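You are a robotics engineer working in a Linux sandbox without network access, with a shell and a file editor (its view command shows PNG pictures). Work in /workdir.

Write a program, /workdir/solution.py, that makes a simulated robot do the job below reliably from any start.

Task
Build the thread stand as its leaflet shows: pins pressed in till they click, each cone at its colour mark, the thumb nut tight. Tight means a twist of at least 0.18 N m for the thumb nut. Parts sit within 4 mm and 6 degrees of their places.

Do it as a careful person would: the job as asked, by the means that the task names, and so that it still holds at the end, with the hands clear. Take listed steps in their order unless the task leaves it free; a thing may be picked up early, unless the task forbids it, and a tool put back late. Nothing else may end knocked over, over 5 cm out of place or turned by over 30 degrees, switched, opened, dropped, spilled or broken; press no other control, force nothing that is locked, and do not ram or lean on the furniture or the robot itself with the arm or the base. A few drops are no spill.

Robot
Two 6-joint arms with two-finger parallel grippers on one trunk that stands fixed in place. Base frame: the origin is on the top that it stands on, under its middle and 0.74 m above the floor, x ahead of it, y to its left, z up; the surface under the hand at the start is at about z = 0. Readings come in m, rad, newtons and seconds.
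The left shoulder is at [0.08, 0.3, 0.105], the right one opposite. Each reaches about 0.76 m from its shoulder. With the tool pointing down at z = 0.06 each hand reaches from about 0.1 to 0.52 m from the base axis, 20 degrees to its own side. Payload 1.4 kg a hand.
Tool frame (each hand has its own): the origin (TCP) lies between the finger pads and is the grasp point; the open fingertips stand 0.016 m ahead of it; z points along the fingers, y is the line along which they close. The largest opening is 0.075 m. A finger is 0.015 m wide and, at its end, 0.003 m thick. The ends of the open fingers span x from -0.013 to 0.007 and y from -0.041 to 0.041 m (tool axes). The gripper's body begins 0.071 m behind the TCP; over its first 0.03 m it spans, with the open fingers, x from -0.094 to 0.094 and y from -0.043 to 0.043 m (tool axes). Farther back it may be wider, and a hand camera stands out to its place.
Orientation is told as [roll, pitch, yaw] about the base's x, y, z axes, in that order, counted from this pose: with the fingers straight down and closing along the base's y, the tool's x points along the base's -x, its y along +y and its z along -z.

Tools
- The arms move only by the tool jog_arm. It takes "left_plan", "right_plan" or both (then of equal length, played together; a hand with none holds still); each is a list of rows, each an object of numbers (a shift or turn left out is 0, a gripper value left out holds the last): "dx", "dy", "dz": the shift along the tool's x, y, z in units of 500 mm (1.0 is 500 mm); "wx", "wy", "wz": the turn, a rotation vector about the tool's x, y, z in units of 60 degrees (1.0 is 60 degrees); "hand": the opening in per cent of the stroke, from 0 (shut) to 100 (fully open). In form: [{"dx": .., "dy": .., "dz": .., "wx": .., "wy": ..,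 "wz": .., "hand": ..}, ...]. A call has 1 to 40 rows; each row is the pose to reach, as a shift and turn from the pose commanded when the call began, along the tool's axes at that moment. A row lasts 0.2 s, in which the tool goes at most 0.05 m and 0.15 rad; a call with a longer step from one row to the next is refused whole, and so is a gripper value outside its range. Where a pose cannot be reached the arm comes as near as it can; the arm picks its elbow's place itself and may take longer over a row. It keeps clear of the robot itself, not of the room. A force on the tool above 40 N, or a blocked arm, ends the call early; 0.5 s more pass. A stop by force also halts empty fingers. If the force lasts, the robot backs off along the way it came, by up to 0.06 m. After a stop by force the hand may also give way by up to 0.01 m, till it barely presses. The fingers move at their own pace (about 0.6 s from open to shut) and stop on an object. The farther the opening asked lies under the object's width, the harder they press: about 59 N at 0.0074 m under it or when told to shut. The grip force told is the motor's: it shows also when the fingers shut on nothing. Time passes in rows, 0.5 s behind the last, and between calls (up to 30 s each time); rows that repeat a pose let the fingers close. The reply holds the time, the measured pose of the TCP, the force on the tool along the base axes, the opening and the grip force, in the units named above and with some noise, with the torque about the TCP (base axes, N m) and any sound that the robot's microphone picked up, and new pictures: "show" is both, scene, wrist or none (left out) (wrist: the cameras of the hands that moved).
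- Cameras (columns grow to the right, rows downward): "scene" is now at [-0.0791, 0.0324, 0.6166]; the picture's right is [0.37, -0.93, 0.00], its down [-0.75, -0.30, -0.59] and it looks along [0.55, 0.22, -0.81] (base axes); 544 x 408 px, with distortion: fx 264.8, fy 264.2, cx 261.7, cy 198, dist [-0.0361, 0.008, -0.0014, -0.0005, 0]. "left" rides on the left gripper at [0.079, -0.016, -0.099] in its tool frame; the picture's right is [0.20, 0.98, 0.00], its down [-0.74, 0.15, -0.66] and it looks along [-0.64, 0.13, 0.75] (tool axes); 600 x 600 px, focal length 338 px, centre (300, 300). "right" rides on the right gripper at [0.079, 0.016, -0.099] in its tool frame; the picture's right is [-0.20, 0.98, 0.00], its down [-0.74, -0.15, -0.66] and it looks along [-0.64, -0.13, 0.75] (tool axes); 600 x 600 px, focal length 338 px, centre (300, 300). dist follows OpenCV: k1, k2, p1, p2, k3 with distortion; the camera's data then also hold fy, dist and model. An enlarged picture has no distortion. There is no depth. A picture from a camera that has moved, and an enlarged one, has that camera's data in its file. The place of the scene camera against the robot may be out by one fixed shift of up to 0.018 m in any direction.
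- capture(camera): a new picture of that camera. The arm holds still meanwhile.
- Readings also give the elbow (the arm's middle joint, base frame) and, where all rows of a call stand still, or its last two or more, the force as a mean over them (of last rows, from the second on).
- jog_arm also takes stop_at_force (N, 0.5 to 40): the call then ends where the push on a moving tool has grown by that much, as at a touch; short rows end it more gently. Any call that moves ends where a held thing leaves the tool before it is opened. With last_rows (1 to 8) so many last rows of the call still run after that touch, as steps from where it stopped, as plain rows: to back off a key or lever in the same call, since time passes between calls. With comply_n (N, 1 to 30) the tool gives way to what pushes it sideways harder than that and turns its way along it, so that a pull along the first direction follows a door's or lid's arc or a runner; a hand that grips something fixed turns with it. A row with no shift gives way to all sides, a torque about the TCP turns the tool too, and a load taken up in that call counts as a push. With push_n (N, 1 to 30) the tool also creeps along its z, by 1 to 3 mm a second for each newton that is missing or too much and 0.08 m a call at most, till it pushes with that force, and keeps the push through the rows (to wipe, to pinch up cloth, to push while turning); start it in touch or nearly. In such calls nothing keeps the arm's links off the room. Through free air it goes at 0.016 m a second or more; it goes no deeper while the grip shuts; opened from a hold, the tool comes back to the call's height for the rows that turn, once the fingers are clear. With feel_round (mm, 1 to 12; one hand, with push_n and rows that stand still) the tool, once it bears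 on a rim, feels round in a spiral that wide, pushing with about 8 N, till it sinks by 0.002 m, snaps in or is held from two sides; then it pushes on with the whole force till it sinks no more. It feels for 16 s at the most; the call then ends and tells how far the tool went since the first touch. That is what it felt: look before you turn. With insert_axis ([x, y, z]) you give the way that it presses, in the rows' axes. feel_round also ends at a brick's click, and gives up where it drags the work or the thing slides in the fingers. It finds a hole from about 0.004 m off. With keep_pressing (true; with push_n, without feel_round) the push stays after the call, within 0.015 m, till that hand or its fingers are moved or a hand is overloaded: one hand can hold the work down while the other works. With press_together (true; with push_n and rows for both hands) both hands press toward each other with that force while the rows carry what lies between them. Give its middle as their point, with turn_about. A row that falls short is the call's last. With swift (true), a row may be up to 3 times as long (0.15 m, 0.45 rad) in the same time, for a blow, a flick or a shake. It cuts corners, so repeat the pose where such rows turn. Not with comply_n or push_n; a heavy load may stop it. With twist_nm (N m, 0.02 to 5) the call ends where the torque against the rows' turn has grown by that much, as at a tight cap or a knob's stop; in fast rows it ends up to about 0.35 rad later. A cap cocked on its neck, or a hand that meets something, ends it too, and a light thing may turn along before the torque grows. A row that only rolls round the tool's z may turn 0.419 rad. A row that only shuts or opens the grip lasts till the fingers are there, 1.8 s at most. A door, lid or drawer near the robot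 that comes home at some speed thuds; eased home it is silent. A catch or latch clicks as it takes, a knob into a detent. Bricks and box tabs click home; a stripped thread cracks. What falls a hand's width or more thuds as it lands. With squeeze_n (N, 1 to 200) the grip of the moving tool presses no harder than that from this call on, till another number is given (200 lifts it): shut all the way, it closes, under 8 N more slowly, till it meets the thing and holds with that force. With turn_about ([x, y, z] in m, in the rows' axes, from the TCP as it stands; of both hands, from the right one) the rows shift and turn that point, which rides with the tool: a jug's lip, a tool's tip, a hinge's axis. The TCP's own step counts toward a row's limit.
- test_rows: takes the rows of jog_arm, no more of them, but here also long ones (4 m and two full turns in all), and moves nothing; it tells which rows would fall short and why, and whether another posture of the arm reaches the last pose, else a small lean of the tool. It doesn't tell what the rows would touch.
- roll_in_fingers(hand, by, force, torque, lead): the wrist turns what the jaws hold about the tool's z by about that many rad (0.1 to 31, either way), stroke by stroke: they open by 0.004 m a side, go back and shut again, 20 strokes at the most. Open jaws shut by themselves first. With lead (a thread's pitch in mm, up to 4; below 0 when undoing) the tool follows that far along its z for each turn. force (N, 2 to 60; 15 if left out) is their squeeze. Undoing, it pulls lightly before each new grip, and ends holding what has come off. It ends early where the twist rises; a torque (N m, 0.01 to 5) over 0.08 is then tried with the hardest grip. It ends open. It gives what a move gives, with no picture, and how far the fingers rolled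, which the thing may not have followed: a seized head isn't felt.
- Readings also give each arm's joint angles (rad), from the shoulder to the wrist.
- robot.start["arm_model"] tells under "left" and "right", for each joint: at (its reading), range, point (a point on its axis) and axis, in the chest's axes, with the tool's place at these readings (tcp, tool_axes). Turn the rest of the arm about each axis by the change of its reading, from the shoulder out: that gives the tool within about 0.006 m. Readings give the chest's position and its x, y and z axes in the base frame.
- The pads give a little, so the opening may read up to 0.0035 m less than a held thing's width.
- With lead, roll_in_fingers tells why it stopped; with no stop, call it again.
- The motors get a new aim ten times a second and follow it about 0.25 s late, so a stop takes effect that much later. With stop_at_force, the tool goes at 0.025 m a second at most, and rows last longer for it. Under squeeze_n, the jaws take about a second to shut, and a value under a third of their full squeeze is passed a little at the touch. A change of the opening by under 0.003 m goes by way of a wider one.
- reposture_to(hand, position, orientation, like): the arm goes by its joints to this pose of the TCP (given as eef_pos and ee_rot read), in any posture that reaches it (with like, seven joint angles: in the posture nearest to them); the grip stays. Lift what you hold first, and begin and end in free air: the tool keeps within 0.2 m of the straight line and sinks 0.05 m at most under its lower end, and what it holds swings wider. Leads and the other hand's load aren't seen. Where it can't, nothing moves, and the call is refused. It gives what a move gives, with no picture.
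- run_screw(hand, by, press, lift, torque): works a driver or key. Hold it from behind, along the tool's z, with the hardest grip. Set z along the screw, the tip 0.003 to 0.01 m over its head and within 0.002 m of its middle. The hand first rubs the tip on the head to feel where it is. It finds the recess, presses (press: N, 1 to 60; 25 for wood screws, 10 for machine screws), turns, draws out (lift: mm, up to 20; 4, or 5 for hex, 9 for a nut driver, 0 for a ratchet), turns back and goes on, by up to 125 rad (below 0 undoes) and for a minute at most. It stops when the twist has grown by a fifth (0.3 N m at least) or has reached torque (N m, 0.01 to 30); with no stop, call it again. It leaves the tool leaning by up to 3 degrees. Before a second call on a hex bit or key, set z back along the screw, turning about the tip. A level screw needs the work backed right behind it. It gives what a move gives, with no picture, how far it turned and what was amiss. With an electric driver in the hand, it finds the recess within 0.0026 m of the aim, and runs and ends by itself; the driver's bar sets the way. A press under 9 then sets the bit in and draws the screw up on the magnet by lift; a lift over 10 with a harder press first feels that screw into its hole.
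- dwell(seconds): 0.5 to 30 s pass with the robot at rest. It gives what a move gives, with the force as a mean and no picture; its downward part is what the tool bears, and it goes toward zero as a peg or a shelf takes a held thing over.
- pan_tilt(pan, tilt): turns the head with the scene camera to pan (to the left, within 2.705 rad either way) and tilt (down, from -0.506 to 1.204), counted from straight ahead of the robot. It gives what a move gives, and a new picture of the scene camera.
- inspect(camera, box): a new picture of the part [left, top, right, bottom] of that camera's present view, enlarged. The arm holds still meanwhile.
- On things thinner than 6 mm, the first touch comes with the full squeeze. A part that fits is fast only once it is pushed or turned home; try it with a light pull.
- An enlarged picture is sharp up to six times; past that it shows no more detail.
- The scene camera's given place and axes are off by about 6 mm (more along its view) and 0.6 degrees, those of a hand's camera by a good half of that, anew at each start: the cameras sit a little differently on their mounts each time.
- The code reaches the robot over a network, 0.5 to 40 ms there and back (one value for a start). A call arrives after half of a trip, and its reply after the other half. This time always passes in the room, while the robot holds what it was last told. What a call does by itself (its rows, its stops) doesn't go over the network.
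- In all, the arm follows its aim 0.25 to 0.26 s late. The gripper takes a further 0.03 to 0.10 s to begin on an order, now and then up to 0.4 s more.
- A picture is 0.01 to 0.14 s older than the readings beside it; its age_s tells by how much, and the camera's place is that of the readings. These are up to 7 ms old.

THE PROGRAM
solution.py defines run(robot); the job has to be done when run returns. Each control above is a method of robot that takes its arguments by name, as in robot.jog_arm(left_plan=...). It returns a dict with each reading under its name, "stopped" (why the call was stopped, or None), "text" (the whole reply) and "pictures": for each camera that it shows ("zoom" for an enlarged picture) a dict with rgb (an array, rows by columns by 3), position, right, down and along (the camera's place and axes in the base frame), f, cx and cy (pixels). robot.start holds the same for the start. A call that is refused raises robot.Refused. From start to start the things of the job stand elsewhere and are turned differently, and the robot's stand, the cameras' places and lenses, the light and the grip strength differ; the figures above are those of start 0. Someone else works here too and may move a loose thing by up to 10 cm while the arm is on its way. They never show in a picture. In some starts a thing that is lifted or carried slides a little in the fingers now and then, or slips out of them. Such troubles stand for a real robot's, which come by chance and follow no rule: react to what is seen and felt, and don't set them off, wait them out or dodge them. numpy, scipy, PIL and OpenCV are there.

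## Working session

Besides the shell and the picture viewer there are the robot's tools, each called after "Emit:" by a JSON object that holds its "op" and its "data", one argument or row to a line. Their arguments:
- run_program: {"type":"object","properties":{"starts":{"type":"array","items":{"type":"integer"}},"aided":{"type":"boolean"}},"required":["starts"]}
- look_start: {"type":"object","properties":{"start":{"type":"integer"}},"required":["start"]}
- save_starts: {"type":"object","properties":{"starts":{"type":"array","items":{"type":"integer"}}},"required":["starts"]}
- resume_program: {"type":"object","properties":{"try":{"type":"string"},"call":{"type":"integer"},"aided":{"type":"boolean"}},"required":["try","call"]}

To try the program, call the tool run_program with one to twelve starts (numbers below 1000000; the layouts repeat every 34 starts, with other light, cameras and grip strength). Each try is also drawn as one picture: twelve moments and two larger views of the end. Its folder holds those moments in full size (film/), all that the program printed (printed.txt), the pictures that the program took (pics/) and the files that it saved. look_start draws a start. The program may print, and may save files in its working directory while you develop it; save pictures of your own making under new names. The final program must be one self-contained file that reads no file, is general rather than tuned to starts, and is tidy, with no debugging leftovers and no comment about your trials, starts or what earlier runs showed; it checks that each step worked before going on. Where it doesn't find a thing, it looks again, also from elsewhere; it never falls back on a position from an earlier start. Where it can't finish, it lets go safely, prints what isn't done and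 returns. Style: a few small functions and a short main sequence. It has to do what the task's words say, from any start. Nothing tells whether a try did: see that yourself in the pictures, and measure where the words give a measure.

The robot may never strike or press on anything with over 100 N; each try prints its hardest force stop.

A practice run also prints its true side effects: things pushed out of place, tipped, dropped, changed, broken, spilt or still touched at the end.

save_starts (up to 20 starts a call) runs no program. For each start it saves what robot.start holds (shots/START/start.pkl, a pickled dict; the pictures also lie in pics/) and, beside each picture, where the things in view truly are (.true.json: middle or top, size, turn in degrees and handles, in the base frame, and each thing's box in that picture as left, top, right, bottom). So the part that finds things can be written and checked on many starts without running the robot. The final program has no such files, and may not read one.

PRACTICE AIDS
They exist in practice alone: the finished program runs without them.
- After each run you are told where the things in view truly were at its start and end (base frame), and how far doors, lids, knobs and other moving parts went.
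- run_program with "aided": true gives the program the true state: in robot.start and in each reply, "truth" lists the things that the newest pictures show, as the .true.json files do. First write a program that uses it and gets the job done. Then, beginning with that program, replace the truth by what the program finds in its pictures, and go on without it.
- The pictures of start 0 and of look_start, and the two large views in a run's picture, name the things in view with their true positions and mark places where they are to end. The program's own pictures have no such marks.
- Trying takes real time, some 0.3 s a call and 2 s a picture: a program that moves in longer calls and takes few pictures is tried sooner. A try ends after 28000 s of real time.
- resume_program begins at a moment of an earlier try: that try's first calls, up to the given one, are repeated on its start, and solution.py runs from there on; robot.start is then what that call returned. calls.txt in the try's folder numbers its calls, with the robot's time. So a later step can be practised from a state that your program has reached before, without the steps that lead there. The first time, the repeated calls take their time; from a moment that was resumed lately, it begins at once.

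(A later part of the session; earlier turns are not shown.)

```bash
cd /workdir && cat src/30_belief.py src/35_vision.py src/40_world.py
```

```text
# ---------------------------------------------------------------- what is known, and how well

LOCAL_ERROR = np.array([2.5, 1.5, 1.5, 2.5, 3, 2.5]) * 1e-3
HEAD_ERROR = np.array([0.3, 0.3, 0.3, 1.5, 1.5, 1.5]) * 1e-3
HOME = np.array([0, 0.43, 1.33, 1.38, 0, 0])


def spread(sigmas, frame=np.eye(4)):
    """Covariance of a pose error whose sigmas (mm and degrees) are given in another frame."""
    R = frame[:3, :3]
    lever = np.cross(frame[:3, 3], R.T).T
    A = np.block([[R, lever], [np.zeros((3, 3)), R]]) * sigmas * np.repeat([MM, DEG], 3)
    return A @ A.T


def in_series(matrix, other):
    """The inverse of (the inverse of a matrix, plus another); it works for singular matrices too."""
    return np.linalg.solve(np.eye(len(matrix)) + matrix @ other, matrix)


class Belief:
    """Kalman filter over six-vectors: the errors of the arms, of the cameras and of the parts' poses."""

    def __init__(self):
        self.x, self.P, self.slots = np.zeros(0), np.zeros((0, 0)), {}
        self.last_seen_from = {}
        for hand in SIDE:
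            self.reset((hand, "zero"), np.diag([.008, .008, .008, .07, .05, .05]) ** 2)
            self.reset((hand, "sag"), np.diag([1e-5, 5e-4, .001, .003, .008, .005]) ** 2, [0, 7e-4, .0012, .005, .012, 0])
            self.reset((hand, "foot"), spread([2, 2, 2.5, 0.4, 0.5, 0.3]), [0, 0, 0, 0, -0.01, 0])
            self.reset((hand, "local"), np.diag(LOCAL_ERROR) ** 2)
            self.reset((hand, "mount"), spread([2.5, 2.5, 5, 0.25, 0.25, 0.25]))
        self.reset(("scene", "shift"), spread([11, 11, 11, 0.01, 0.01, 0.01]))
        self.reset(("scene", "mount"), spread([4, 4, 8, 0.5, 0.5, 0.5]))
        self.reset(("scene", "local"), np.diag(HEAD_ERROR) ** 2)

    def __getitem__(self, key):
        return self.x[self.slots[key]]

    def reset(self, key, covariance, mean=0):
        if key not in self.slots:
            self.slots[key] = len(self.x) + np.arange(6)
            self.x, self.P = np.pad(self.x, (0, 6)), np.pad(self.P, (0, 6))
        self.fade(key, 0, covariance)
        self.x[self.slots[key]] = mean

    def fade(self, key, kept, covariance):
        """Keeps only a share of what is known about a six-vector and adds new doubt."""
        at = self.slots[key]
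        self.x[at] *= kept
        self.P[:, at] *= kept
        self.P[at] *= np.reshape(kept, (-1, 1))
        self.P[np.ix_(at, at)] += covariance

    def doubt(self, part, sigmas, frame=np.eye(4)):
        self.fade(part, 1, spread(sigmas, frame))

    def put(self, part, anchor, sigmas, parent=None, frame=np.eye(4)):
        part.parent, part.anchor = parent, anchor
        self.reset(part, spread(sigmas, frame))

    def rebase(self, part):
        """Takes a part's estimated error into its anchor."""
        at, move = self.slots[part], nudge(self[part])
        back = np.kron(np.eye(2), move[:3, :3].T)
        part.anchor, self.x[at] = part.anchor @ move, 0
        self.P[at] = back @ self.P[at]
        self.P[:, at] = self.P[:, at] @ back.T

    def moved_to(self, camera, state):
        """An arm or the head has moved, so a share of its small local error is new."""
        step = abs(state - self.last_seen_from.get(camera, state))
        if camera not in self.last_seen_from or step.max() > 0.0025:
            self.last_seen_from[camera] = state
            kept = 0 if camera == "scene" else np.exp(-(step + 0.005) / 0.1)
            sigmas = HEAD_ERROR if camera == "scene" else LOCAL_ERROR
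            self.fade((camera, "local"), kept, np.diag(sigmas ** 2 * (1 - kept ** 2)))

    def joint_error(self, hand, q):
        return self[hand, "zero"] + self[hand, "sag"] * weight_torques(*chain(hand, q)) + self[hand, "local"]

    def footing(self, hand):
        """Where the arm's foot truly stands, against where its readings put it."""
        error = nudge(self[hand, "foot"])
        at_home = forward(hand, [HOME, HOME + self.joint_error(hand, HOME) - self[hand, "local"]])[:, :3, 3]
        return shifted(error, at_home[0] - error[:3, :3] @ at_home[1])

    def tool(self, hand, q):
        """True tool poses for motor angles."""
        return self.footing(hand) @ forward(hand, q + self.joint_error(hand, q))

    def motors(self, hand, T):
        """Motor angles for true tool poses."""
        true = inverse(hand, inv(self.footing(hand)) @ T)
        return true - self.joint_error(hand, true - self[hand, "zero"])

    def own(self, part):
        """The part's pose in its parent's frame."""
        return part.anchor @ nudge(self[part])

    def where(self, part, joints):
        if part.parent is None:
            return self.own(part)
        if part.parent in SIDE:
            return self.tool(part.parent, joints[part.parent]) @ self.own(part)
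        return self.where(part.parent, joints) @ self.own(part)

    def camera(self, view):
        if view.name == "scene":
            return nudge(self["scene", "shift"]) @ view.told @ nudge(self["scene", "mount"] + self["scene", "local"])
        return self.tool(view.name, view.joints[view.name]) @ view.mount @ nudge(self[view.name, "mount"])

    def concerning(self, owner):
        """Indices of all that bears on the pose of a part, a hand or a camera."""
        if owner is None:
            return []
        if isinstance(owner, Part):
            return list(self.slots[owner]) + self.concerning(owner.parent)
        return [i for key, at in self.slots.items() if isinstance(key, tuple) and key[0] == owner for i in at]

    def linearise(self, predict, *owners):
        """A predicted pose and how it changes, in its own frame, with the state."""
        T, H = predict(), np.zeros((6, len(self.x)))
        at = sorted({i for owner in owners for i in self.concerning(owner)})
        nearby = []
        for i in at:
            self.x[i] += 1e-6
            nearby.append(predict())
            self.x[i] -= 1e-6
        H[:, at] = six(inv(T) @ np.array(nearby)).T / 1e-6
        return T, H

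    def update(self, H, error, information):
        """Takes in a measured pose error with its information matrix."""
        cross = self.P @ H.T
        gain = cross @ in_series(information, H @ cross)
        self.x += gain @ error
        self.P -= gain @ cross.T
        self.P = (self.P + self.P.T) / 2


# ---------------------------------------------------------------- measuring in pictures

Fit = namedtuple("Fit", "error information share pose count")


def told_pose(picture):
    left, _, right = np.linalg.svd(np.transpose([picture["right"], picture["down"], picture["along"]]))
    return pose(picture["position"], left @ right)


def sample(image, pixels):
    """Values of an image between its pixels."""
    flat = (pixels.reshape(-1, 2) - 0.5).astype("f4")
    grid = np.pad(flat, ((0, 1024 - len(flat) % 1024), (0, 0))).reshape(-1, 1024, 2)
    values = cv2.remap(image, grid, None, cv2.INTER_LINEAR, borderMode=cv2.BORDER_REPLICATE)
    return values.reshape((-1,) + image.shape[2:])[:len(flat)].reshape(pixels.shape[:-1] + image.shape[2:])


class View:
    """A picture without distortion, with the state of the robot when it was taken."""

    def __init__(self, name, picture, joints, widths, mount=None):
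        self.name, self.rgb, self.told, self.mount = name, picture["rgb"], told_pose(picture), mount
        self.f, self.centre = picture["f"], np.array([picture["cx"], picture["cy"]])
        self.size = np.array(self.rgb.shape[1::-1])
        self.joints, self.widths, self.blurred = dict(joints), dict(widths), {}
        self.unclaimed = np.full(self.rgb.shape[:2], 99, "f4")
        if name in SIDE:
            self.joints[name] = inverse(name, self.told @ inv(mount))

    @cached_property
    def hsv(self):
        """Hue, saturation and brightness, with the pale table as white."""
        smooth = cv2.GaussianBlur(self.rgb.astype("f4"), (0, 0), 1) + 1
        some = smooth[::6, ::6].reshape(-1, 3)
        pale = some[(some.min(1) > 0.7 * some.max(1)) & (some[:, 1] > 0.55 * np.percentile(some[:, 1], 95))]
        return cv2.cvtColor(smooth / np.median(pale if len(pale) > 100 else some[:, 1:2], axis=0), cv2.COLOR_RGB2HSV)

    def pixels(self, points):
        """Pixels of points given in the camera's frame."""
        return points[..., :2] / np.maximum(points[..., 2:], 1e-3) * self.f + self.centre

    def shows(self, pixels, border=3):
        return ((pixels > border) & (pixels < self.size - border)).all(-1)

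    def at(self, image, pixels):
        columns, rows = np.clip(pixels, 0, self.size - 1).astype(int).T
        return image[rows, columns]

    def colours(self, pixels):
        return self.at(self.hsv, pixels)

    def claim(self, T, rows):
        """Marks the edges of a thing as explained, so that no other is fitted to them; keeps the distance from them."""
        free = np.ones(self.rgb.shape[:2], "u1")
        ends = np.stack([self.pixels(carry(T, rows[:, :3] + way * rows[:, 3:6])) for way in (-0.002, 0.002)], 1)
        cv2.polylines(free, ends.astype("i4"), False, 0)
        self.unclaimed = np.minimum(self.unclaimed, cv2.distanceTransform(free, cv2.DIST_L2, 3))

    def tones(self, blur=0.7):
        """Log red, green and blue and the saturation, after a blur."""
        blur = 0.7 * 1.4 ** round(np.log(blur / 0.7) / np.log(1.4))
        if blur not in self.blurred:
            logs = np.log(cv2.GaussianBlur(self.rgb.astype("f4"), (0, 0), blur) + 15)
            self.blurred[blur] = np.dstack([logs, np.ptp(logs, axis=2)])
        return self.blurred[blur]


def traced(view, T, rows):
    """Pixels of edge points and their unit normals, which point to the edges' inside."""
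    pixels, along, inward = (view.pixels(carry(T, rows[:, :3] + 1e-4 * d)) for d in (0, rows[:, 3:6], rows[:, 6:9]))
    normals = unit(along - pixels)[..., ::-1] * [1, -1]
    return pixels, normals * np.where(((inward - pixels) * normals).sum(-1, keepdims=True) < 0, -1, 1)


def contrast(view, pixels, normals, shades, reach):
    """How much (0 to 1) the places pixels[i, :] look like edge i, and the tones inside and outside."""
    across = (reach * normals[:, None]).astype("f4")
    inside, outside = (sample(view.tones(0.7 * reach), pixels + side * across) for side in (1, -1))
    step, unsigned = inside - outside, ~shades.any(1)
    strength = np.maximum((step @ shades[:, :, None].astype("f4"))[..., 0], 0)
    strength[unsigned] = 0.45 * norm(step[unsigned, :, :3], axis=-1)
    strength *= sample(view.unclaimed, pixels) > 0.7 + 0.7 * reach
    return strength / (strength + 0.06), inside, outside


def pixel_rates(view, T, points):
    """Change of the points' pixels with the six-vector of the pose error."""
    moved = view.pixels(carry(T @ nudge(np.eye(6) * 1e-6), points))
    return np.moveaxis(moved - view.pixels(carry(T, points)), 0, -1) / 1e-6


def edge_scores(view, rows, normals, poses, reach):
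    """How well the edges lie on the picture's, for each of many poses."""
    pixels = view.pixels(carry(poses, rows[:, :3])).swapaxes(0, 1).astype("f4")
    looks = contrast(view, pixels, normals, rows[:, 9:], reach)[0]
    return np.where(view.shows(pixels), looks, 0.2).mean(0)


def rough_fit(view, rows, T, covariance, effort):
    """Tries many likely pose errors, from coarse to fine, and gives the one whose edges match best."""
    rows = rows[np.unique(np.linspace(0, len(rows) - 1, 100).astype(int))]
    normals = traced(view, T, rows)[1]
    root = np.linalg.cholesky(covariance)
    rates = np.einsum("ni,nij->nj", normals, pixel_rates(view, T, rows[:, :3]))
    _, sigmas, axes = np.linalg.svd(rates @ root / np.sqrt(len(rows)), full_matrices=False)
    step = 1.5
    while np.maximum(5 * sigmas / step, 1).prod() > effort:
        step *= 1.15
    random = np.random.default_rng(0)
    tries = 1.25 * random.normal(size=(int(100 + 2.5 * np.maximum(5 * sigmas / step, 1).prod()), 6))
    while True:
        scores = edge_scores(view, rows, normals, T @ nudge(tries @ axes @ root.T), max(1.2, 0.9 * step))
        best = tries[np.argsort(0.004 * (tries ** 2).sum(1) - scores)[:effort // 50]]
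        if step < 1.2:
            return root @ axes.T @ best[0]
        children = np.repeat(best, 16, axis=0) + random.normal(size=(16 * len(best), 6)) * np.minimum(0.45 * step / sigmas, 0.4)
        tries, step = np.vstack([best, children]), 0.65 * step


def nearest_edges(view, pixels, normals, shades, reach, grain):
    """For each edge point, how far along its normal the picture's edge lies and how clear it is."""
    steps = np.linspace(-reach, reach, 2 * int(min(reach * 2, 24)) + 1)
    looks, inside, outside = contrast(view, pixels[:, None] + steps[:, None] * normals[:, None], normals, shades, grain)
    steep = norm(np.exp(inside[..., :3]) - np.exp(outside[..., :3]), axis=-1)
    peaks = (steep[:, 1:-1] >= steep[:, :-2]) & (steep[:, 1:-1] > steep[:, 2:])
    merit = looks[:, 1:-1] * peaks
    best, each = (merit * np.exp(-0.7 * (steps[1:-1] / reach) ** 2)).argmax(1), np.arange(len(pixels))
    before, at, after = (steep[each, best + k] for k in range(3))
    fraction = np.clip(0.5 * (after - before) / np.maximum(2 * at - before - after, 1e-6), -1, 1)
    return steps[best + 1] + fraction * (steps[1] - steps[0]), merit[each, best]


def vagueness(rows):
    """By how many mm edges may be off; those without a known shade are mostly rounded and shiny."""
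    return np.where(rows[:, 9:].any(1), 0.06, 0.25)


def fit_edges(view, edges_at, T, covariance, effort=1200):
    """Fits a thing's edges, expected at T in the camera's frame, to a picture.

    Gives the pose error, its information matrix and the share of the edges that were found; None if too few show.
    """
    rows = edges_at(T)
    if len(rows) < 10:
        return None
    covariance = covariance + 1e-12 * np.eye(6)
    error = rough_fit(view, rows, T, covariance, effort)
    per_mm = view.f * MM / np.median(carry(T, rows[:, :3])[:, 2])
    grain, swell = np.clip(0.2 * per_mm, 1, 1.6), 0.0
    prior = np.pad(inv(covariance), (0, 1))
    prior[6, 6] = 1 / (0.3 ** 2 + (1.3 * vagueness(rows).mean() * per_mm) ** 2)
    for count, reach in enumerate(grain * np.array([6, 5, 4, 3, 3, 3])):
        now = T @ nudge(error)
        rows = edges_at(now) if count in (0, 3) else rows
        if len(rows) < 10:
            return None
        pixels, normals = traced(view, now, rows)
        offsets, clear = nearest_edges(view, pixels, normals, rows[:, 9:], reach, grain)
        A = np.c_[np.einsum("ni,nij->nj", normals, pixel_rates(view, now, rows[:, :3])), np.ones(len(rows))]
        sigma = np.hypot(0.3, vagueness(rows) * per_mm) * np.sqrt(1 + len(rows) / 25)
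        aim, state = offsets + A[:, :6] @ error, np.r_[error, swell]
        for _ in range(3):
            weights = np.clip(2.5 * clear - 0.4, 0, 1) / (1 + ((aim - A @ state) / (0.4 * reach)) ** 2) ** 2 / sigma ** 2
            information, pull = A.T * weights @ A, A.T * weights @ aim
            state = np.linalg.solve(information + prior, pull)
        error, swell = state[:6], state[6]
    share = np.mean((clear > 0.25) & (abs(aim - A @ state) < 1.1 * grain))
    tied = information[6, :6] / (information + prior)[6, 6]
    information, pull = information[:6, :6] - np.outer(tied, information[6, :6]), pull[:6] - tied * pull[6]
    return Fit(np.linalg.lstsq(information, pull, rcond=1e-9)[0], information, share, T @ nudge(error), len(rows))


# ---------------------------------------------------------------- the work place as the robot knows it

SHELF = block((430, 1500), (-1500, 1500), (590, 900))
POLE = [frustum(0, 62, 25, 55), block((-110, 35), (-45, 45), (0, 480)), placed(frustum(480, 90, 720, 90), pose((-0.09, 0, 0)))]
LEAFLET = wrapped([(160, 80, 0), (160, 600, 0), (355, 80, 270), (355, 600, 270), (400, 80, 0)],
                  [(-1, 0, 0.72), (0, 1, 0), (0, -1, 0), UP, -UP, (1, 0, 0)])
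FEET = {hand: [placed(frustum(0, 42, 75, 42), pose(shoulder(hand) * [1, 1, 0])),
               placed(frustum(75, 56, 138, 52), pose(shoulder(hand) * [1, 1, 0])),
               placed(block((-37, 37), (-101, 101), (0, 8)), pose(shoulder(hand) * [1, 1, 0]))] for hand in SIDE}
GUARDED = [placed(block((-37, 37), (-101, 101), (0, 72)), pose(shoulder(hand) * [1, 1, 0])) for hand in SIDE]


def read_pose(reply, hand):
    return pose(reply[hand + "_eef_pos"], Rotation.from_euler("xyz", reply[hand + "_ee_rot"]).as_matrix() @ DOWN)


class World:
    """The robot's readings, the parts that have been found, and the pictures that tell where they are."""

    def __init__(self, robot):
        self.robot, self.belief = robot, Belief()
        self.kit = [Part(kind) for kind in ("base", "rack", "board", "mast", "bar")] + [Part("cone", colour) for colour in THREAD]
        self.kit += [Part(kind) for kind in ("holder", "dish", "pin") for _ in HOLES] + [Part("nut")]
        self.base, self.parts, self.seats, self.joints, self.widths = self.kit[0], [], [], {}, {}
        self.random, self.troubles, self.colours = np.random.default_rng(0), 0, None
        self.note(robot.start)
        self.pictures = dict(robot.start["pictures"])
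        self.mounts = {hand: inv(read_pose(robot.start, hand)) @ told_pose(self.pictures[hand]) for hand in SIDE}
        self.arms = {hand: Arm(self, hand) for hand in SIDE}

    def note(self, reply):
        self.just_seen = {}
        for hand in SIDE:
            self.joints[hand] = inverse(hand, read_pose(reply, hand))
            self.widths[hand] = reply[hand + "_grip_width"]
        return reply

    def where(self, part):
        return self.belief.where(part, self.joints)

    def middle(self, part):
        return point(self.where(part), part.middle)

    def tool(self, hand):
        return self.belief.tool(hand, self.joints[hand])

    def all(self, kind):
        return [part for part in self.parts if part.kind == kind]

    def add(self, part, anchor, sigmas, parent=None):
        """Enters a part anew, with the doubt (mm and degrees, along the parent's axes) about its middle."""
        self.belief.put(part, anchor, sigmas, parent, pose(part.middle, anchor[:3, :3].T))
        part.astray = part.fitted = False
        if part not in self.parts:
            self.parts.append(part)
        return part

    def lose(self, part):
        if part in self.parts:
            self.parts.remove(part)

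    def solids(self, *but):
        """The furniture, the arms' feet, the leaflet and the parts, but for some parts and hands."""
        feet = [solid for hand in SIDE if hand not in but for solid in FEET[hand]]
        leaflet = [placed(LEAFLET, self.where(rack)) for rack in self.all("rack")]
        parts = [placed(part.solids, self.where(part)) for part in self.parts if part not in but]
        return np.concatenate([[SHELF] + POLE + feet + leaflet] + parts)

    def view(self, name, picture):
        return View(name, picture, self.joints, self.widths, self.mounts.get(name))

    def in_sight(self, view, *but):
        """A test that tells which points of the room a view shows."""
        camera = self.belief.camera(view)
        hands = [placed(hand_solids(view.widths[hand]), self.belief.tool(hand, view.joints[hand])) for hand in SIDE]
        solids = np.concatenate([self.solids(*but)[1 + len(POLE):]] + hands)
        arms = [self.balls(hand, view.joints[hand]) for hand in SIDE if hand != view.name]
        bulky = np.r_[:len(LINK_RADII), -len(CAMERA_BALLS):0]

        def test(points):
            eye = camera[:3, 3]
            seen = view.shows(view.pixels(carry(inv(camera), points)))
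            seen[seen] = ~hidden(eye, points[seen] + 0.003 * unit(eye - points[seen]), solids, 0.0006)
            for centres, radii in arms:
                seen[seen] = sight_gap(eye, points[seen], centres[bulky], 0.85 * radii[bulky]) > 0
            return seen
        return test

    def balls(self, hand, q, width=None, load=None):
        """Balls that fill an arm where it truly is at these motor angles."""
        width = self.widths[hand] if width is None else width
        centres, radii = arm_balls(hand, q + self.belief.joint_error(hand, q), width, load)
        return carry(self.belief.footing(hand), centres), radii

    def take_in(self, view, predict, owner, edges_at, least_share, floor, stray=None):
        """Fits edges to a view and, if enough of them are found, lets the filter take in the result.

        With stray, the covariance of a move that the owner may have made, a clearly better fit farther off wins,
        unless a good view since the last move of an arm has ruled that out.
        """
        self.belief.moved_to(view.name, view.joints.get(view.name, view.told[:3, 3]))
        T, H = self.belief.linearise(predict, view.name, owner)
        covariance = H @ self.belief.P @ H.T + floor
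        fit = fit_edges(view, edges_at, T, covariance)
        if fit is None:
            return None
        if stray is not None:
            own, known = H[:, self.belief.slots[owner]], self.just_seen.get(owner, np.zeros((6, 6)))
            stray = in_series(stray, known)
            effort = 1200 if fit.share > 0.62 else 5000
            wide = fit.share < 0.92 and fit_edges(view, edges_at, T, covariance + own @ stray @ own.T, effort)
            if wide and wide.share > max(fit.share, least_share) + max(0.08, 4 / wide.count):
                self.belief.fade(owner, 1, stray)
                fit = wide
            if fit.share > 0.7:
                self.just_seen[owner] = known + own.T @ in_series(fit.information, covariance) @ own
        if fit.share > 0.7:
            view.claim(fit.pose, edges_at(fit.pose))
        if fit.share >= least_share:
            self.belief.update(H, fit.error, in_series(fit.information, floor))
        return fit.share

    def measure(self, view, part, stray=None, least_share=0.5):
        """Measures a part in a view. Gives the share of its edges that were found, or None if it is out of sight."""
        self.belief.rebase(part)
        in_sight, expected = self.in_sight(view, part), self.belief.where(part, view.joints)

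        def edges_at(T):
            rows = part.edges(inv(T)[:3, 3])
            return rows[in_sight(carry(expected, rows[:, :3])) & view.shows(view.pixels(carry(T, rows[:, :3])))]

        return self.take_in(view, lambda: inv(self.belief.camera(view)) @ self.belief.where(part, view.joints), part,
                            edges_at, least_share, spread([0.15, 0.15, 0.15, 0.1, 0.1, 0.1], pose(part.middle)), stray)

    def measure_fingers(self, view):
        """The open fingers show how the camera sits on its hand."""
        return self.take_in(view, lambda: inv(view.mount @ nudge(self.belief[view.name, "mount"])), None,
                            lambda T: finger_edges(view.widths[view.name]), 0.65, spread([0.9, 0.5, 0.9, 0.4, 0.4, 0.4]))

    def camera(self, name):
        if name in SIDE:
            return self.tool(name) @ self.mounts[name] @ nudge(self.belief[name, "mount"])
        return self.belief.camera(self.view(name, self.pictures[name]))

    def turn_head(self, place):
        way = place - self.camera("scene")[:3, 3]
        slope = np.clip(np.arctan2(-way[2], norm(way[:2])), 0.3, 1.15)
        self.pictures["scene"] = self.robot.pan_tilt(pan=float(heading(way)), tilt=float(slope))["pictures"]["scene"]

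    def look(self, name, place=None, radius=0.07):
        """A new view of a camera: its whole picture, or an enlarged one of what lies round a place."""
        if place is None:
            return self.view(name, self.robot.capture(camera=name)["pictures"][name])
        if name == "scene" and unit(point(inv(self.camera(name)), place))[2] < np.cos(0.35):
            self.turn_head(place)
        whole, local = self.view(name, self.pictures[name]), point(inv(self.camera(name)), place)
        half = whole.size / 2 * np.clip(2 * whole.f * radius / max(local[2], 0.01) / whole.size[1], 1 / 6, 1)
        middle = np.clip(whole.pixels(local), half, whole.size - half)
        box = np.r_[middle - half, middle + half].round().astype(int).tolist()
        return self.view(name, self.robot.inspect(camera=name, box=box)["pictures"]["zoom"])
```

```bash
cd /workdir && cat src/45_arm.py src/50_grips.py
```

```text
# ---------------------------------------------------------------- moving an arm

DROOP = np.array([0, 0.17, 0.17, 0.13, 0, 0])
RUN_UP = np.array([12, 12, 12, 20, 20, 20]) * 1e-3
STIFFNESS = np.array([80, 80, 80, 10, 10, 10])
TUCKED = np.array([0, -0.6, 2.0, 1.42, 0, 0])
RAISED = np.array([0, 0.3, 0.85, 1.3, 0, 0])
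PARKED = {hand: np.array([-0.5 * side, -0.7, 1.62, 0.5, 0, 1.5 * side]) for hand, side in SIDE.items()}
LINKS, FINGERS = len(LINK_RADII), 2 * len(FINGER_BALLS)
PADDING = np.repeat([0.012, 0, 0.004], [LINKS, FINGERS, len(BODY_BALLS) + len(CAMERA_BALLS)])


def friction(hand, q):
    """How far the joints trail their command, which grows with the weight that they bear."""
    return ([7.5, 10, 10, 20, 18, 14] + abs(weight_torques(*chain(hand, q))) * [0, 2.1, 2.1, 6, 3, 0]) * 1e-3


def ball_gaps(centres, radii, others, other_radii):
    squares = (centres ** 2).sum(-1)[..., None] + (others ** 2).sum(-1)[..., None, :]
    squares -= 2 * centres @ np.swapaxes(others, -1, -2)
    return (np.sqrt(np.maximum(squares, 0)) - radii[:, None] - other_radii).min((-1, -2))


def clearance(world, hand, q, solids, width=None, load=None):
    """For many motor angles, how far the arm and its load keep from the solids, the table and the arm itself."""
    centres, radii = world.balls(hand, q, width, load)
    radii[:len(PADDING)] += PADDING
    outer, outer_radii = centres[:, 4:], radii[4:]
    gaps = np.min([distance(outer, solids), distance(outer, np.array(FEET[hand] + GUARDED)) - 0.006, outer[..., 2]], axis=0) - outer_radii
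    own = ball_gaps(centres[:, LINKS:], radii[LINKS:], centres[:, :7], LINK_RADII[:7]) - 0.004
    return np.minimum(gaps.min(-1), own)


def row_lengths(hand, path):
    """The steps of a path of joint angles, as shares of the longest row."""
    poses = forward(hand, path)
    steps = six(inv(poses[:-1]) @ poses[1:])
    return np.max([norm(steps[:, :3], axis=1) / 0.05, norm(steps[:, 3:], axis=1) / 0.15,
                   abs(np.diff(path, axis=0)).max(1) / 0.2], axis=0)


def subdivided(path, counts):
    counts = np.broadcast_to(counts, len(path) - 1)
    return np.vstack([path[:1]] + [np.linspace(a, b, n + 1)[1:] for a, b, n in zip(path, path[1:], counts)])


def timed(hand, path, speed):
    """Joint angles row by row along a path, at a share of the top speed, with a soft start and end."""
    path = subdivided(np.array(path), 12)
    times = np.r_[0, np.cumsum(row_lengths(hand, path) / speed + 1e-9)]
    ticks = np.arange(int(min(times[-1] + 2.6, 2 * times[-1] + 1)))
    gone = np.r_[0, np.cumsum(np.minimum(np.minimum(ticks + 0.9, ticks[::-1] + 0.4) / 2, 1))]
    return np.transpose([np.interp(gone / gone[-1] * times[-1], times, joint) for joint in path.T])


def route(world, hand, start, goal, gaps):
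    """Motor angles on a short free way from start to goal, by a road map whose roads are tested as they are needed."""
    ends = np.array([start, goal])
    end_gaps = gaps(ends)

    def free(a, b):
        path = np.linspace(a, b, int(3 * row_lengths(hand, np.linspace(a, b, 6)).sum()) + 4)
        eased = np.minimum(end_gaps - 0.002, 0.5 * end_gaps) + 0.03 * abs(path[:, None] - ends).max(-1)
        needed = np.minimum(eased.min(1), 0.022)
        return (leeway(path).min() > min(0.03, leeway(ends).min() - 0.01)
                and all((gaps(path[k::3]) > needed[k::3]).all() for k in range(3)))

    if free(start, goal):
        return ends
    random = world.random
    raised = shifted(forward(hand, np.repeat(ends, 150, axis=0)), random.normal(0.05 * UP, 0.035, (300, 3)))
    middles = np.linspace(start, goal, 300) + random.normal(size=(300, 6)) * [0.3, 0.3, 0.3, 0.4, 0.3, 0.4]
    middles[:, 1:4] += random.random((300, 1)) * ([-0.1, 1.5, 0.9] - middles[:, 1:4])
    stops = np.vstack([inverse(hand, raised @ nudge(random.normal(size=(300, 6)) * np.repeat([0, 0.2], 3))), middles])
    stops = stops[leeway(stops) > 0.06]
    stops = np.vstack([ends, random.permutation(stops[gaps(stops) > 0.026])[:110]])
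    costs = norm((stops[:, None] - stops) * [1.5, 1.5, 1.2, 1, 1, 1], axis=-1) ** 1.15 + 0.15
    tested = set()
    for _ in range(700):
        before, way = dijkstra(costs, indices=1, return_predecessors=True)[1], [0]
        while way[-1] > 1 or len(way) == 1:
            way.append(before[way[-1]])
        if way[-1] < 0:
            break
        for a, b in zip(way, way[1:]):
            if (a, b) not in tested and not free(stops[a], stops[b]):
                costs[a, b] = costs[b, a] = np.inf
                break
            tested.add((a, b))
        else:
            return stops[way]
    raise Failed(f"no free way for the {hand} arm")


class Arm:
    """One arm. Its joints trail their command by their friction, so the command leads by what was last needed."""

    def __init__(self, world, hand):
        self.world, self.robot, self.hand = world, world.robot, hand
        self.command, self.leads = self.q.copy(), {way: way - DROOP for way in (-1, 1)}
        self.heard, self.twist, self.mishaps = "", 0.0, []

    @property
    def q(self):
        return self.world.joints[self.hand]

    @property
    def tool(self):
        return self.world.tool(self.hand)

    @property
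    def width(self):
        return self.world.widths[self.hand]

    @property
    def load(self):
        return next((part for part in self.world.parts if part.parent == self.hand), None)

    def jog(self, rows, **options):
        """Runs some rows, and tells why the arm was stopped, if it was."""
        try:
            reply = self.world.note(self.robot.jog_arm(**{self.hand + "_plan": rows}, **options))
        except self.robot.Refused as refusal:
            self.relax()
            raise Failed(f"a move of the {self.hand} arm was refused: {refusal}") from refusal
        self.heard += str(reply.get("heard") or "")
        self.twist = reply[self.hand + "_ft_torque"][2]
        if reply["stopped"] or any("out of reach" in key for key in reply):
            self.relax()
        return reply["stopped"]

    def relax(self):
        """Makes the present pose the commanded one."""
        T = forward(self.hand, self.q)
        self.command = self.q.copy()
        try:
            angles = Rotation.from_matrix(T[:3, :3] @ DOWN).as_euler("xyz")
            self.world.note(self.robot.reposture_to(hand=self.hand, position=T[:3, 3].tolist(), orientation=angles.tolist()))
        except self.robot.Refused:
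            pass

    def play(self, commands, **options):
        """Sends joint angles as rows, and fails where the arm is stopped."""
        path = np.vstack([self.command, np.clip(commands, LOWEST, HIGHEST)])
        path = subdivided(path, (row_lengths(self.hand, path) / 0.95).astype(int) + 1)[1:]
        for piece in np.array_split(path, (len(path) - 1) // 40 + 1):
            steps = six(inv(forward(self.hand, self.command)) @ forward(self.hand, piece)) / np.repeat([0.5, 60 * DEG], 3)
            self.command = piece[-1]
            reason = self.jog([dict(zip(("dx", "dy", "dz", "wx", "wy", "wz"), step)) for step in steps.tolist()], **options)
            if reason:
                raise Stopped(reason.split(";")[0])

    def follow(self, *legs, learn=True, force=np.zeros(3), **options):
        """Follows legs (motor angles, speed) in one go. Each joint's command leads the way in which it last went."""
        path = [self.q]
        for stops, speed in legs:
            path += list(timed(self.hand, [path[-1], *stops], speed)[1:])
        ways, turned, commands = np.zeros(6, int), path[0], []
        for before, q, drag in zip(path, path[1:], friction(self.hand, path)[1:]):
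            turning = (abs(q - before) > 2e-4) & (np.sign(q - before) != ways)
            ways, turned = np.where(turning, np.sign(q - before), ways), np.where(turning, before, turned)
            lead = drag * (self.leads[1] * (1 + ways) + self.leads[-1] * (1 - ways)) / 2 + self.bend(q, force, TIP)
            commands += [before + lead, q + lead] if turning.any() and abs(q - before).max() < 0.03 else [q + lead]
        self.play(commands, **options)
        for way in (-1, 1) if learn else ():
            lead = way * np.clip(way * (self.command - self.q) / friction(self.hand, self.q), 0.25, 2.2)
            trust = np.clip(norm((forward(self.hand, path[-1]) - forward(self.hand, self.q))[:3, 3]) / 0.003, 0.5, 1)
            self.leads[way] = self.leads[way] + trust * (way * (path[-1] - turned) > 0.008) * (lead - self.leads[way])

    def motors(self, T):
        q = self.world.belief.motors(self.hand, T)
        if leeway(q).min() < -0.01:
            raise Failed(f"out of the {self.hand} arm's reach")
        return q

    def slide(self, T, speed=0.25, **options):
        """Takes the tool straight to a pose."""
        self.follow((self.motors(between(self.tool, T, np.linspace(0, 1, 7)[1:])), speed), **options)

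    def approach(self, start, T, speed=0.06, **options):
        """Goes straight from start to T, after a run-up that leaves every joint on a known side of its friction."""
        path = self.motors(between(start, T, np.linspace(0, 1, 7)))
        back = path[0] - np.where(path[1] - path[0] > -3e-4, RUN_UP, -RUN_UP)
        self.follow(([back], 0.2))
        self.follow((path[:1], 0.06), (path[1:], speed), **options)

    def miss(self, T, tip=(0, 0, 0)):
        return point(T, tip) - point(self.tool, tip)

    def travel(self, goal, opening=None):
        """Goes to motor angles round all that is in the way."""
        world, other, part = self.world, OTHER[self.hand], self.load
        solids, other_arm = world.solids(self.hand, part), world.balls(other, world.joints[other])
        load = part and np.c_[carry(world.belief.own(part), part.balls[:, :3]), part.balls[:, 3]]
        bulky = np.r_[:LINKS, LINKS:len(other_arm[1]):4, -1]

        def gaps(q):
            apart = ball_gaps(*world.balls(self.hand, q, None, load), other_arm[0][bulky], other_arm[1][bulky] + 0.02)
            return np.minimum(apart, clearance(world, self.hand, q, solids, None, load))

        if abs(goal - self.q).max() > 0.03:
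            self.follow((route(world, self.hand, self.q, goal, gaps)[1:], 0.65 if part else 0.85), learn=False)
        if abs(goal - self.q).max() > 0.04:
            self.relax()
        if abs(goal - self.q).max() > 0.12:
            raise Failed(f"the {self.hand} arm doesn't get there")
        if opening is not None and abs(opening - self.width) > 0.003:
            self.open(opening)

    def open(self, width):
        self.jog([{"hand": float(min(100 * width / STROKE, 100))}])

    def shut(self, force):
        self.jog([{"hand": 0}], squeeze_n=force)

    def withdraw(self, gap):
        """Opens the fingers by a gap and draws them back."""
        self.relax()
        self.open(self.width + 0.002 + gap)
        path = self.world.belief.motors(self.hand, between(self.tool, backed(self.tool), np.linspace(0, 1, 7)))
        self.follow((np.clip(path, LOWEST, HIGHEST), 0.2), learn=False)

    def bend(self, q, force, tip):
        """How far the commands must lead for a force at a point of the tool's frame."""
        true = q + self.world.belief.joint_error(self.hand, q)
        return jacobian(self.hand, true).T @ np.r_[force, np.cross(forward(self.hand, true)[:3, :3] @ tip, force)] / STIFFNESS

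    def push(self, T, force, tip, shakes=4):
        """Holds the tool at a pose and pushes with a force at a point of its frame, shaking the friction off."""
        aim = self.motors(T) + self.bend(self.motors(T), force, tip)
        shaking = np.outer((-1) ** np.arange(shakes), friction(self.hand, aim) * [0.9, 0.9, -0.9, 0.9, -0.9, 0.9]).repeat(2, axis=0)
        self.play(np.vstack([np.linspace(self.command, aim, 3 + int(norm(force) / 5))[1:], aim + shaking, aim]))


def use(world, hand):
    """An arm, after the other has gone out of its way."""
    other = world.arms[OTHER[hand]]
    if not other.load:
        other.travel(PARKED[other.hand])
    return world.arms[hand]


def park(world):
    for hand in sorted(SIDE, key=lambda hand: -world.tool(hand)[2, 3]):
        world.arms[hand].travel(PARKED[hand])


# ---------------------------------------------------------------- choosing how to hold a part

TIP, PAD = np.array([-0.001, 0, 0.01]), np.array([-0.002, 0, 0.004])
Grip = namedtuple("Grip", "pose width cost taken", defaults=[False])


def grips(place, leans, best_lean, width, cost=0.0, axes=np.eye(3), pad=TIP):
    """Tool poses in a part's frame, with the pads about a place (mm) and the fingers leaning by these degrees."""
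    return [Grip(pose(np.multiply(place, MM), axes @ turn(1, -lean * DEG) @ DOWN) @ pose(-pad), width * MM,
                 cost + min(((lean - best_lean) / 45) ** 2, 2)) for lean in leans]


def all_round(step):
    return [*range(-180, -60, 20), *range(-60, 61, step), *range(80, 180, 20)]


GRIPS = {
    "pin": grips(68 * UP, range(-30, 76, 10), 25, 8, pad=PAD) + grips(40 * UP, all_round(30), 25, 8, 3),
    "dish": grips(11.5 * UP, all_round(12), 25, 58) + grips(14 * UP, range(-36, 61, 12), 25, 58, 2),
    "holder": grips(9.5 * UP, all_round(12), 20, 34.5) + grips(13 * UP, range(-36, 61, 12), 20, 34.5, 1.5)
              + [grip for side in (1, -1) for grip in grips((0, 3 * -side, 20), [0], 0, 40, 4, turn(0, side * np.pi / 2))],
    "cone": grips(80 * UP, range(-84, 85, 12), 25, 40) + grips(50 * UP, all_round(15), 0, 44, 0.6),
    "mast": [grip for width, axes in ((12, np.eye(3)), (16, turn(2, np.pi / 2)))
             for height, cost, pad in ((170, 0, PAD), (140, 0.2, PAD), (95, 1, TIP))
             for grip in grips(height * UP, range(-108, 109, 12), 50, width, cost, axes, pad)],
    "bar": [grip for x, cost in ((0, 0), (-35, 0.3), (-70, 1.5), (70, 2.5))
            for grip in grips((x, 0, 3), range(-32, 49, 8), 25, 18, cost)]
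           + [grip for x, cost in ((28, 0), (-60, 1.5)) for side in (1, -1)
              for grip in grips((x, 0, 4), range(-30, 31, 15), 0, 8, cost, turn(0, side * np.pi / 2), PAD)],
    "nut": grips(11.5 * UP, all_round(15) + [22, 38, 70], 30, 28),
}
BAR_ENDS = grips((-112, 0, 3), range(-48, 85, 12), 40, 18) + [
    grip for side in (1, -1) for grip in grips((-112, 0, 4), range(-45, 46, 15), 0, 8, 1, turn(0, side * np.pi / 2), PAD)]
SPINS = {"mast": 2, "bar": 2}
SQUEEZE = {"pin": 200, "dish": 25, "holder": 30, "cone": 30, "mast": 200, "bar": 200, "nut": 200}
TAKING_GAP, NARROW_GAP, LEAVING_GAP, LIFT, BACK_OFF = 0.024, 0.009, 0.014, 0.035, 0.045


def backed(T, length=BACK_OFF):
    """The tool drawn back from a grip."""
    return shifted(T, length * unit(0.35 * (UP - T[..., 2:3, 1] * T[..., :3, 1]) - T[..., :3, 2]))


def spins(part, count=24):
    """The turns about its axis that leave a part looking the same."""
    count = SPINS.get(part.kind, count)
    return spin(np.arange(count) * 2 * np.pi / count)


def posture_costs(q, least_room=0.045):
    """What it costs to go through a few postures (first axis), for many such runs."""
    room = leeway(q).min(0)
    return np.where(room > least_room, 0.04 / np.maximum(room - 0.02, 0.01) + (q[0, ..., 4:] ** 2) @ [0.4, 0.12], np.inf)


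def hold_costs(world, part, hand, tools, grip, gap, rise, solids, watched=None):
    """What each of these tool poses costs: the fingers, opened by a gap, must get in or out, and the part must rise.

    Postures in which something went wrong cost more, and after repeated trouble less room will do.
    """
    q = world.belief.motors(hand, np.array([tools, backed(tools, BACK_OFF / 2), backed(tools),
                                            shifted(tools, UP * rise / 2), shifted(tools, UP * rise)]))
    least_room, least_gap = (0.015, -0.003) if grip.taken else (0.04, -0.0015) if world.troubles > 1 else (0.06, 0.0005)
    costs = posture_costs(q, least_room) + sum(2 * np.exp(-6 * ((q[1] - at) ** 2).sum(1)) for at in world.arms[hand].mishaps)
    at = np.flatnonzero(np.isfinite(costs))
    if len(at):
        with_part = np.concatenate([solids, placed(part.solids, tools[0] @ inv(grip.pose))])
        opened = clearance(world, hand, q[:3, at].reshape(-1, 6), with_part, min(grip.width + gap, STROKE))
        risen = clearance(world, hand, q[3:, at].reshape(-1, 6), solids, grip.width)
        gaps = np.r_[opened, risen].reshape(5, -1)
        costs[at] += np.where(gaps.min(0) > least_gap, grip.cost + (0.002 / np.maximum(gaps, 0.001)).sum(0), np.inf)
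        if watched is not None:
            centres, radii = world.balls(hand, q[4, at], grip.width)
            costs[at] += 0.8 * (sight_gap(world.camera("scene")[:3, 3], watched[None], centres, radii)[:, 0] < 0.006)
    return costs


def choices(world, part, hand):
    """The grip that a hand has on a part, or those with which it may take it."""
    if part.parent == hand:
        return [Grip(inv(world.belief.own(part)), world.widths[hand] + 0.002, 0, True)]
    return GRIPS[part.kind]


def ways_to_hold(world, part, hand, T, gap, rise, watched=None, among=None):
    """For each grip of a part that is at T, or turned in a way that looks the same: the least cost and its tool pose."""
    turned, solids, ways = T @ spins(part, 24 + 10 * min(world.troubles, 4)), world.solids(hand, part), []
    for grip in among or choices(world, part, hand):
        costs = hold_costs(world, part, hand, turned @ grip.pose, grip, gap, rise, solids, watched)
        ways.append((costs.min(), turned[costs.argmin()] @ grip.pose))
    return [np.array(column) for column in zip(*ways)]
```

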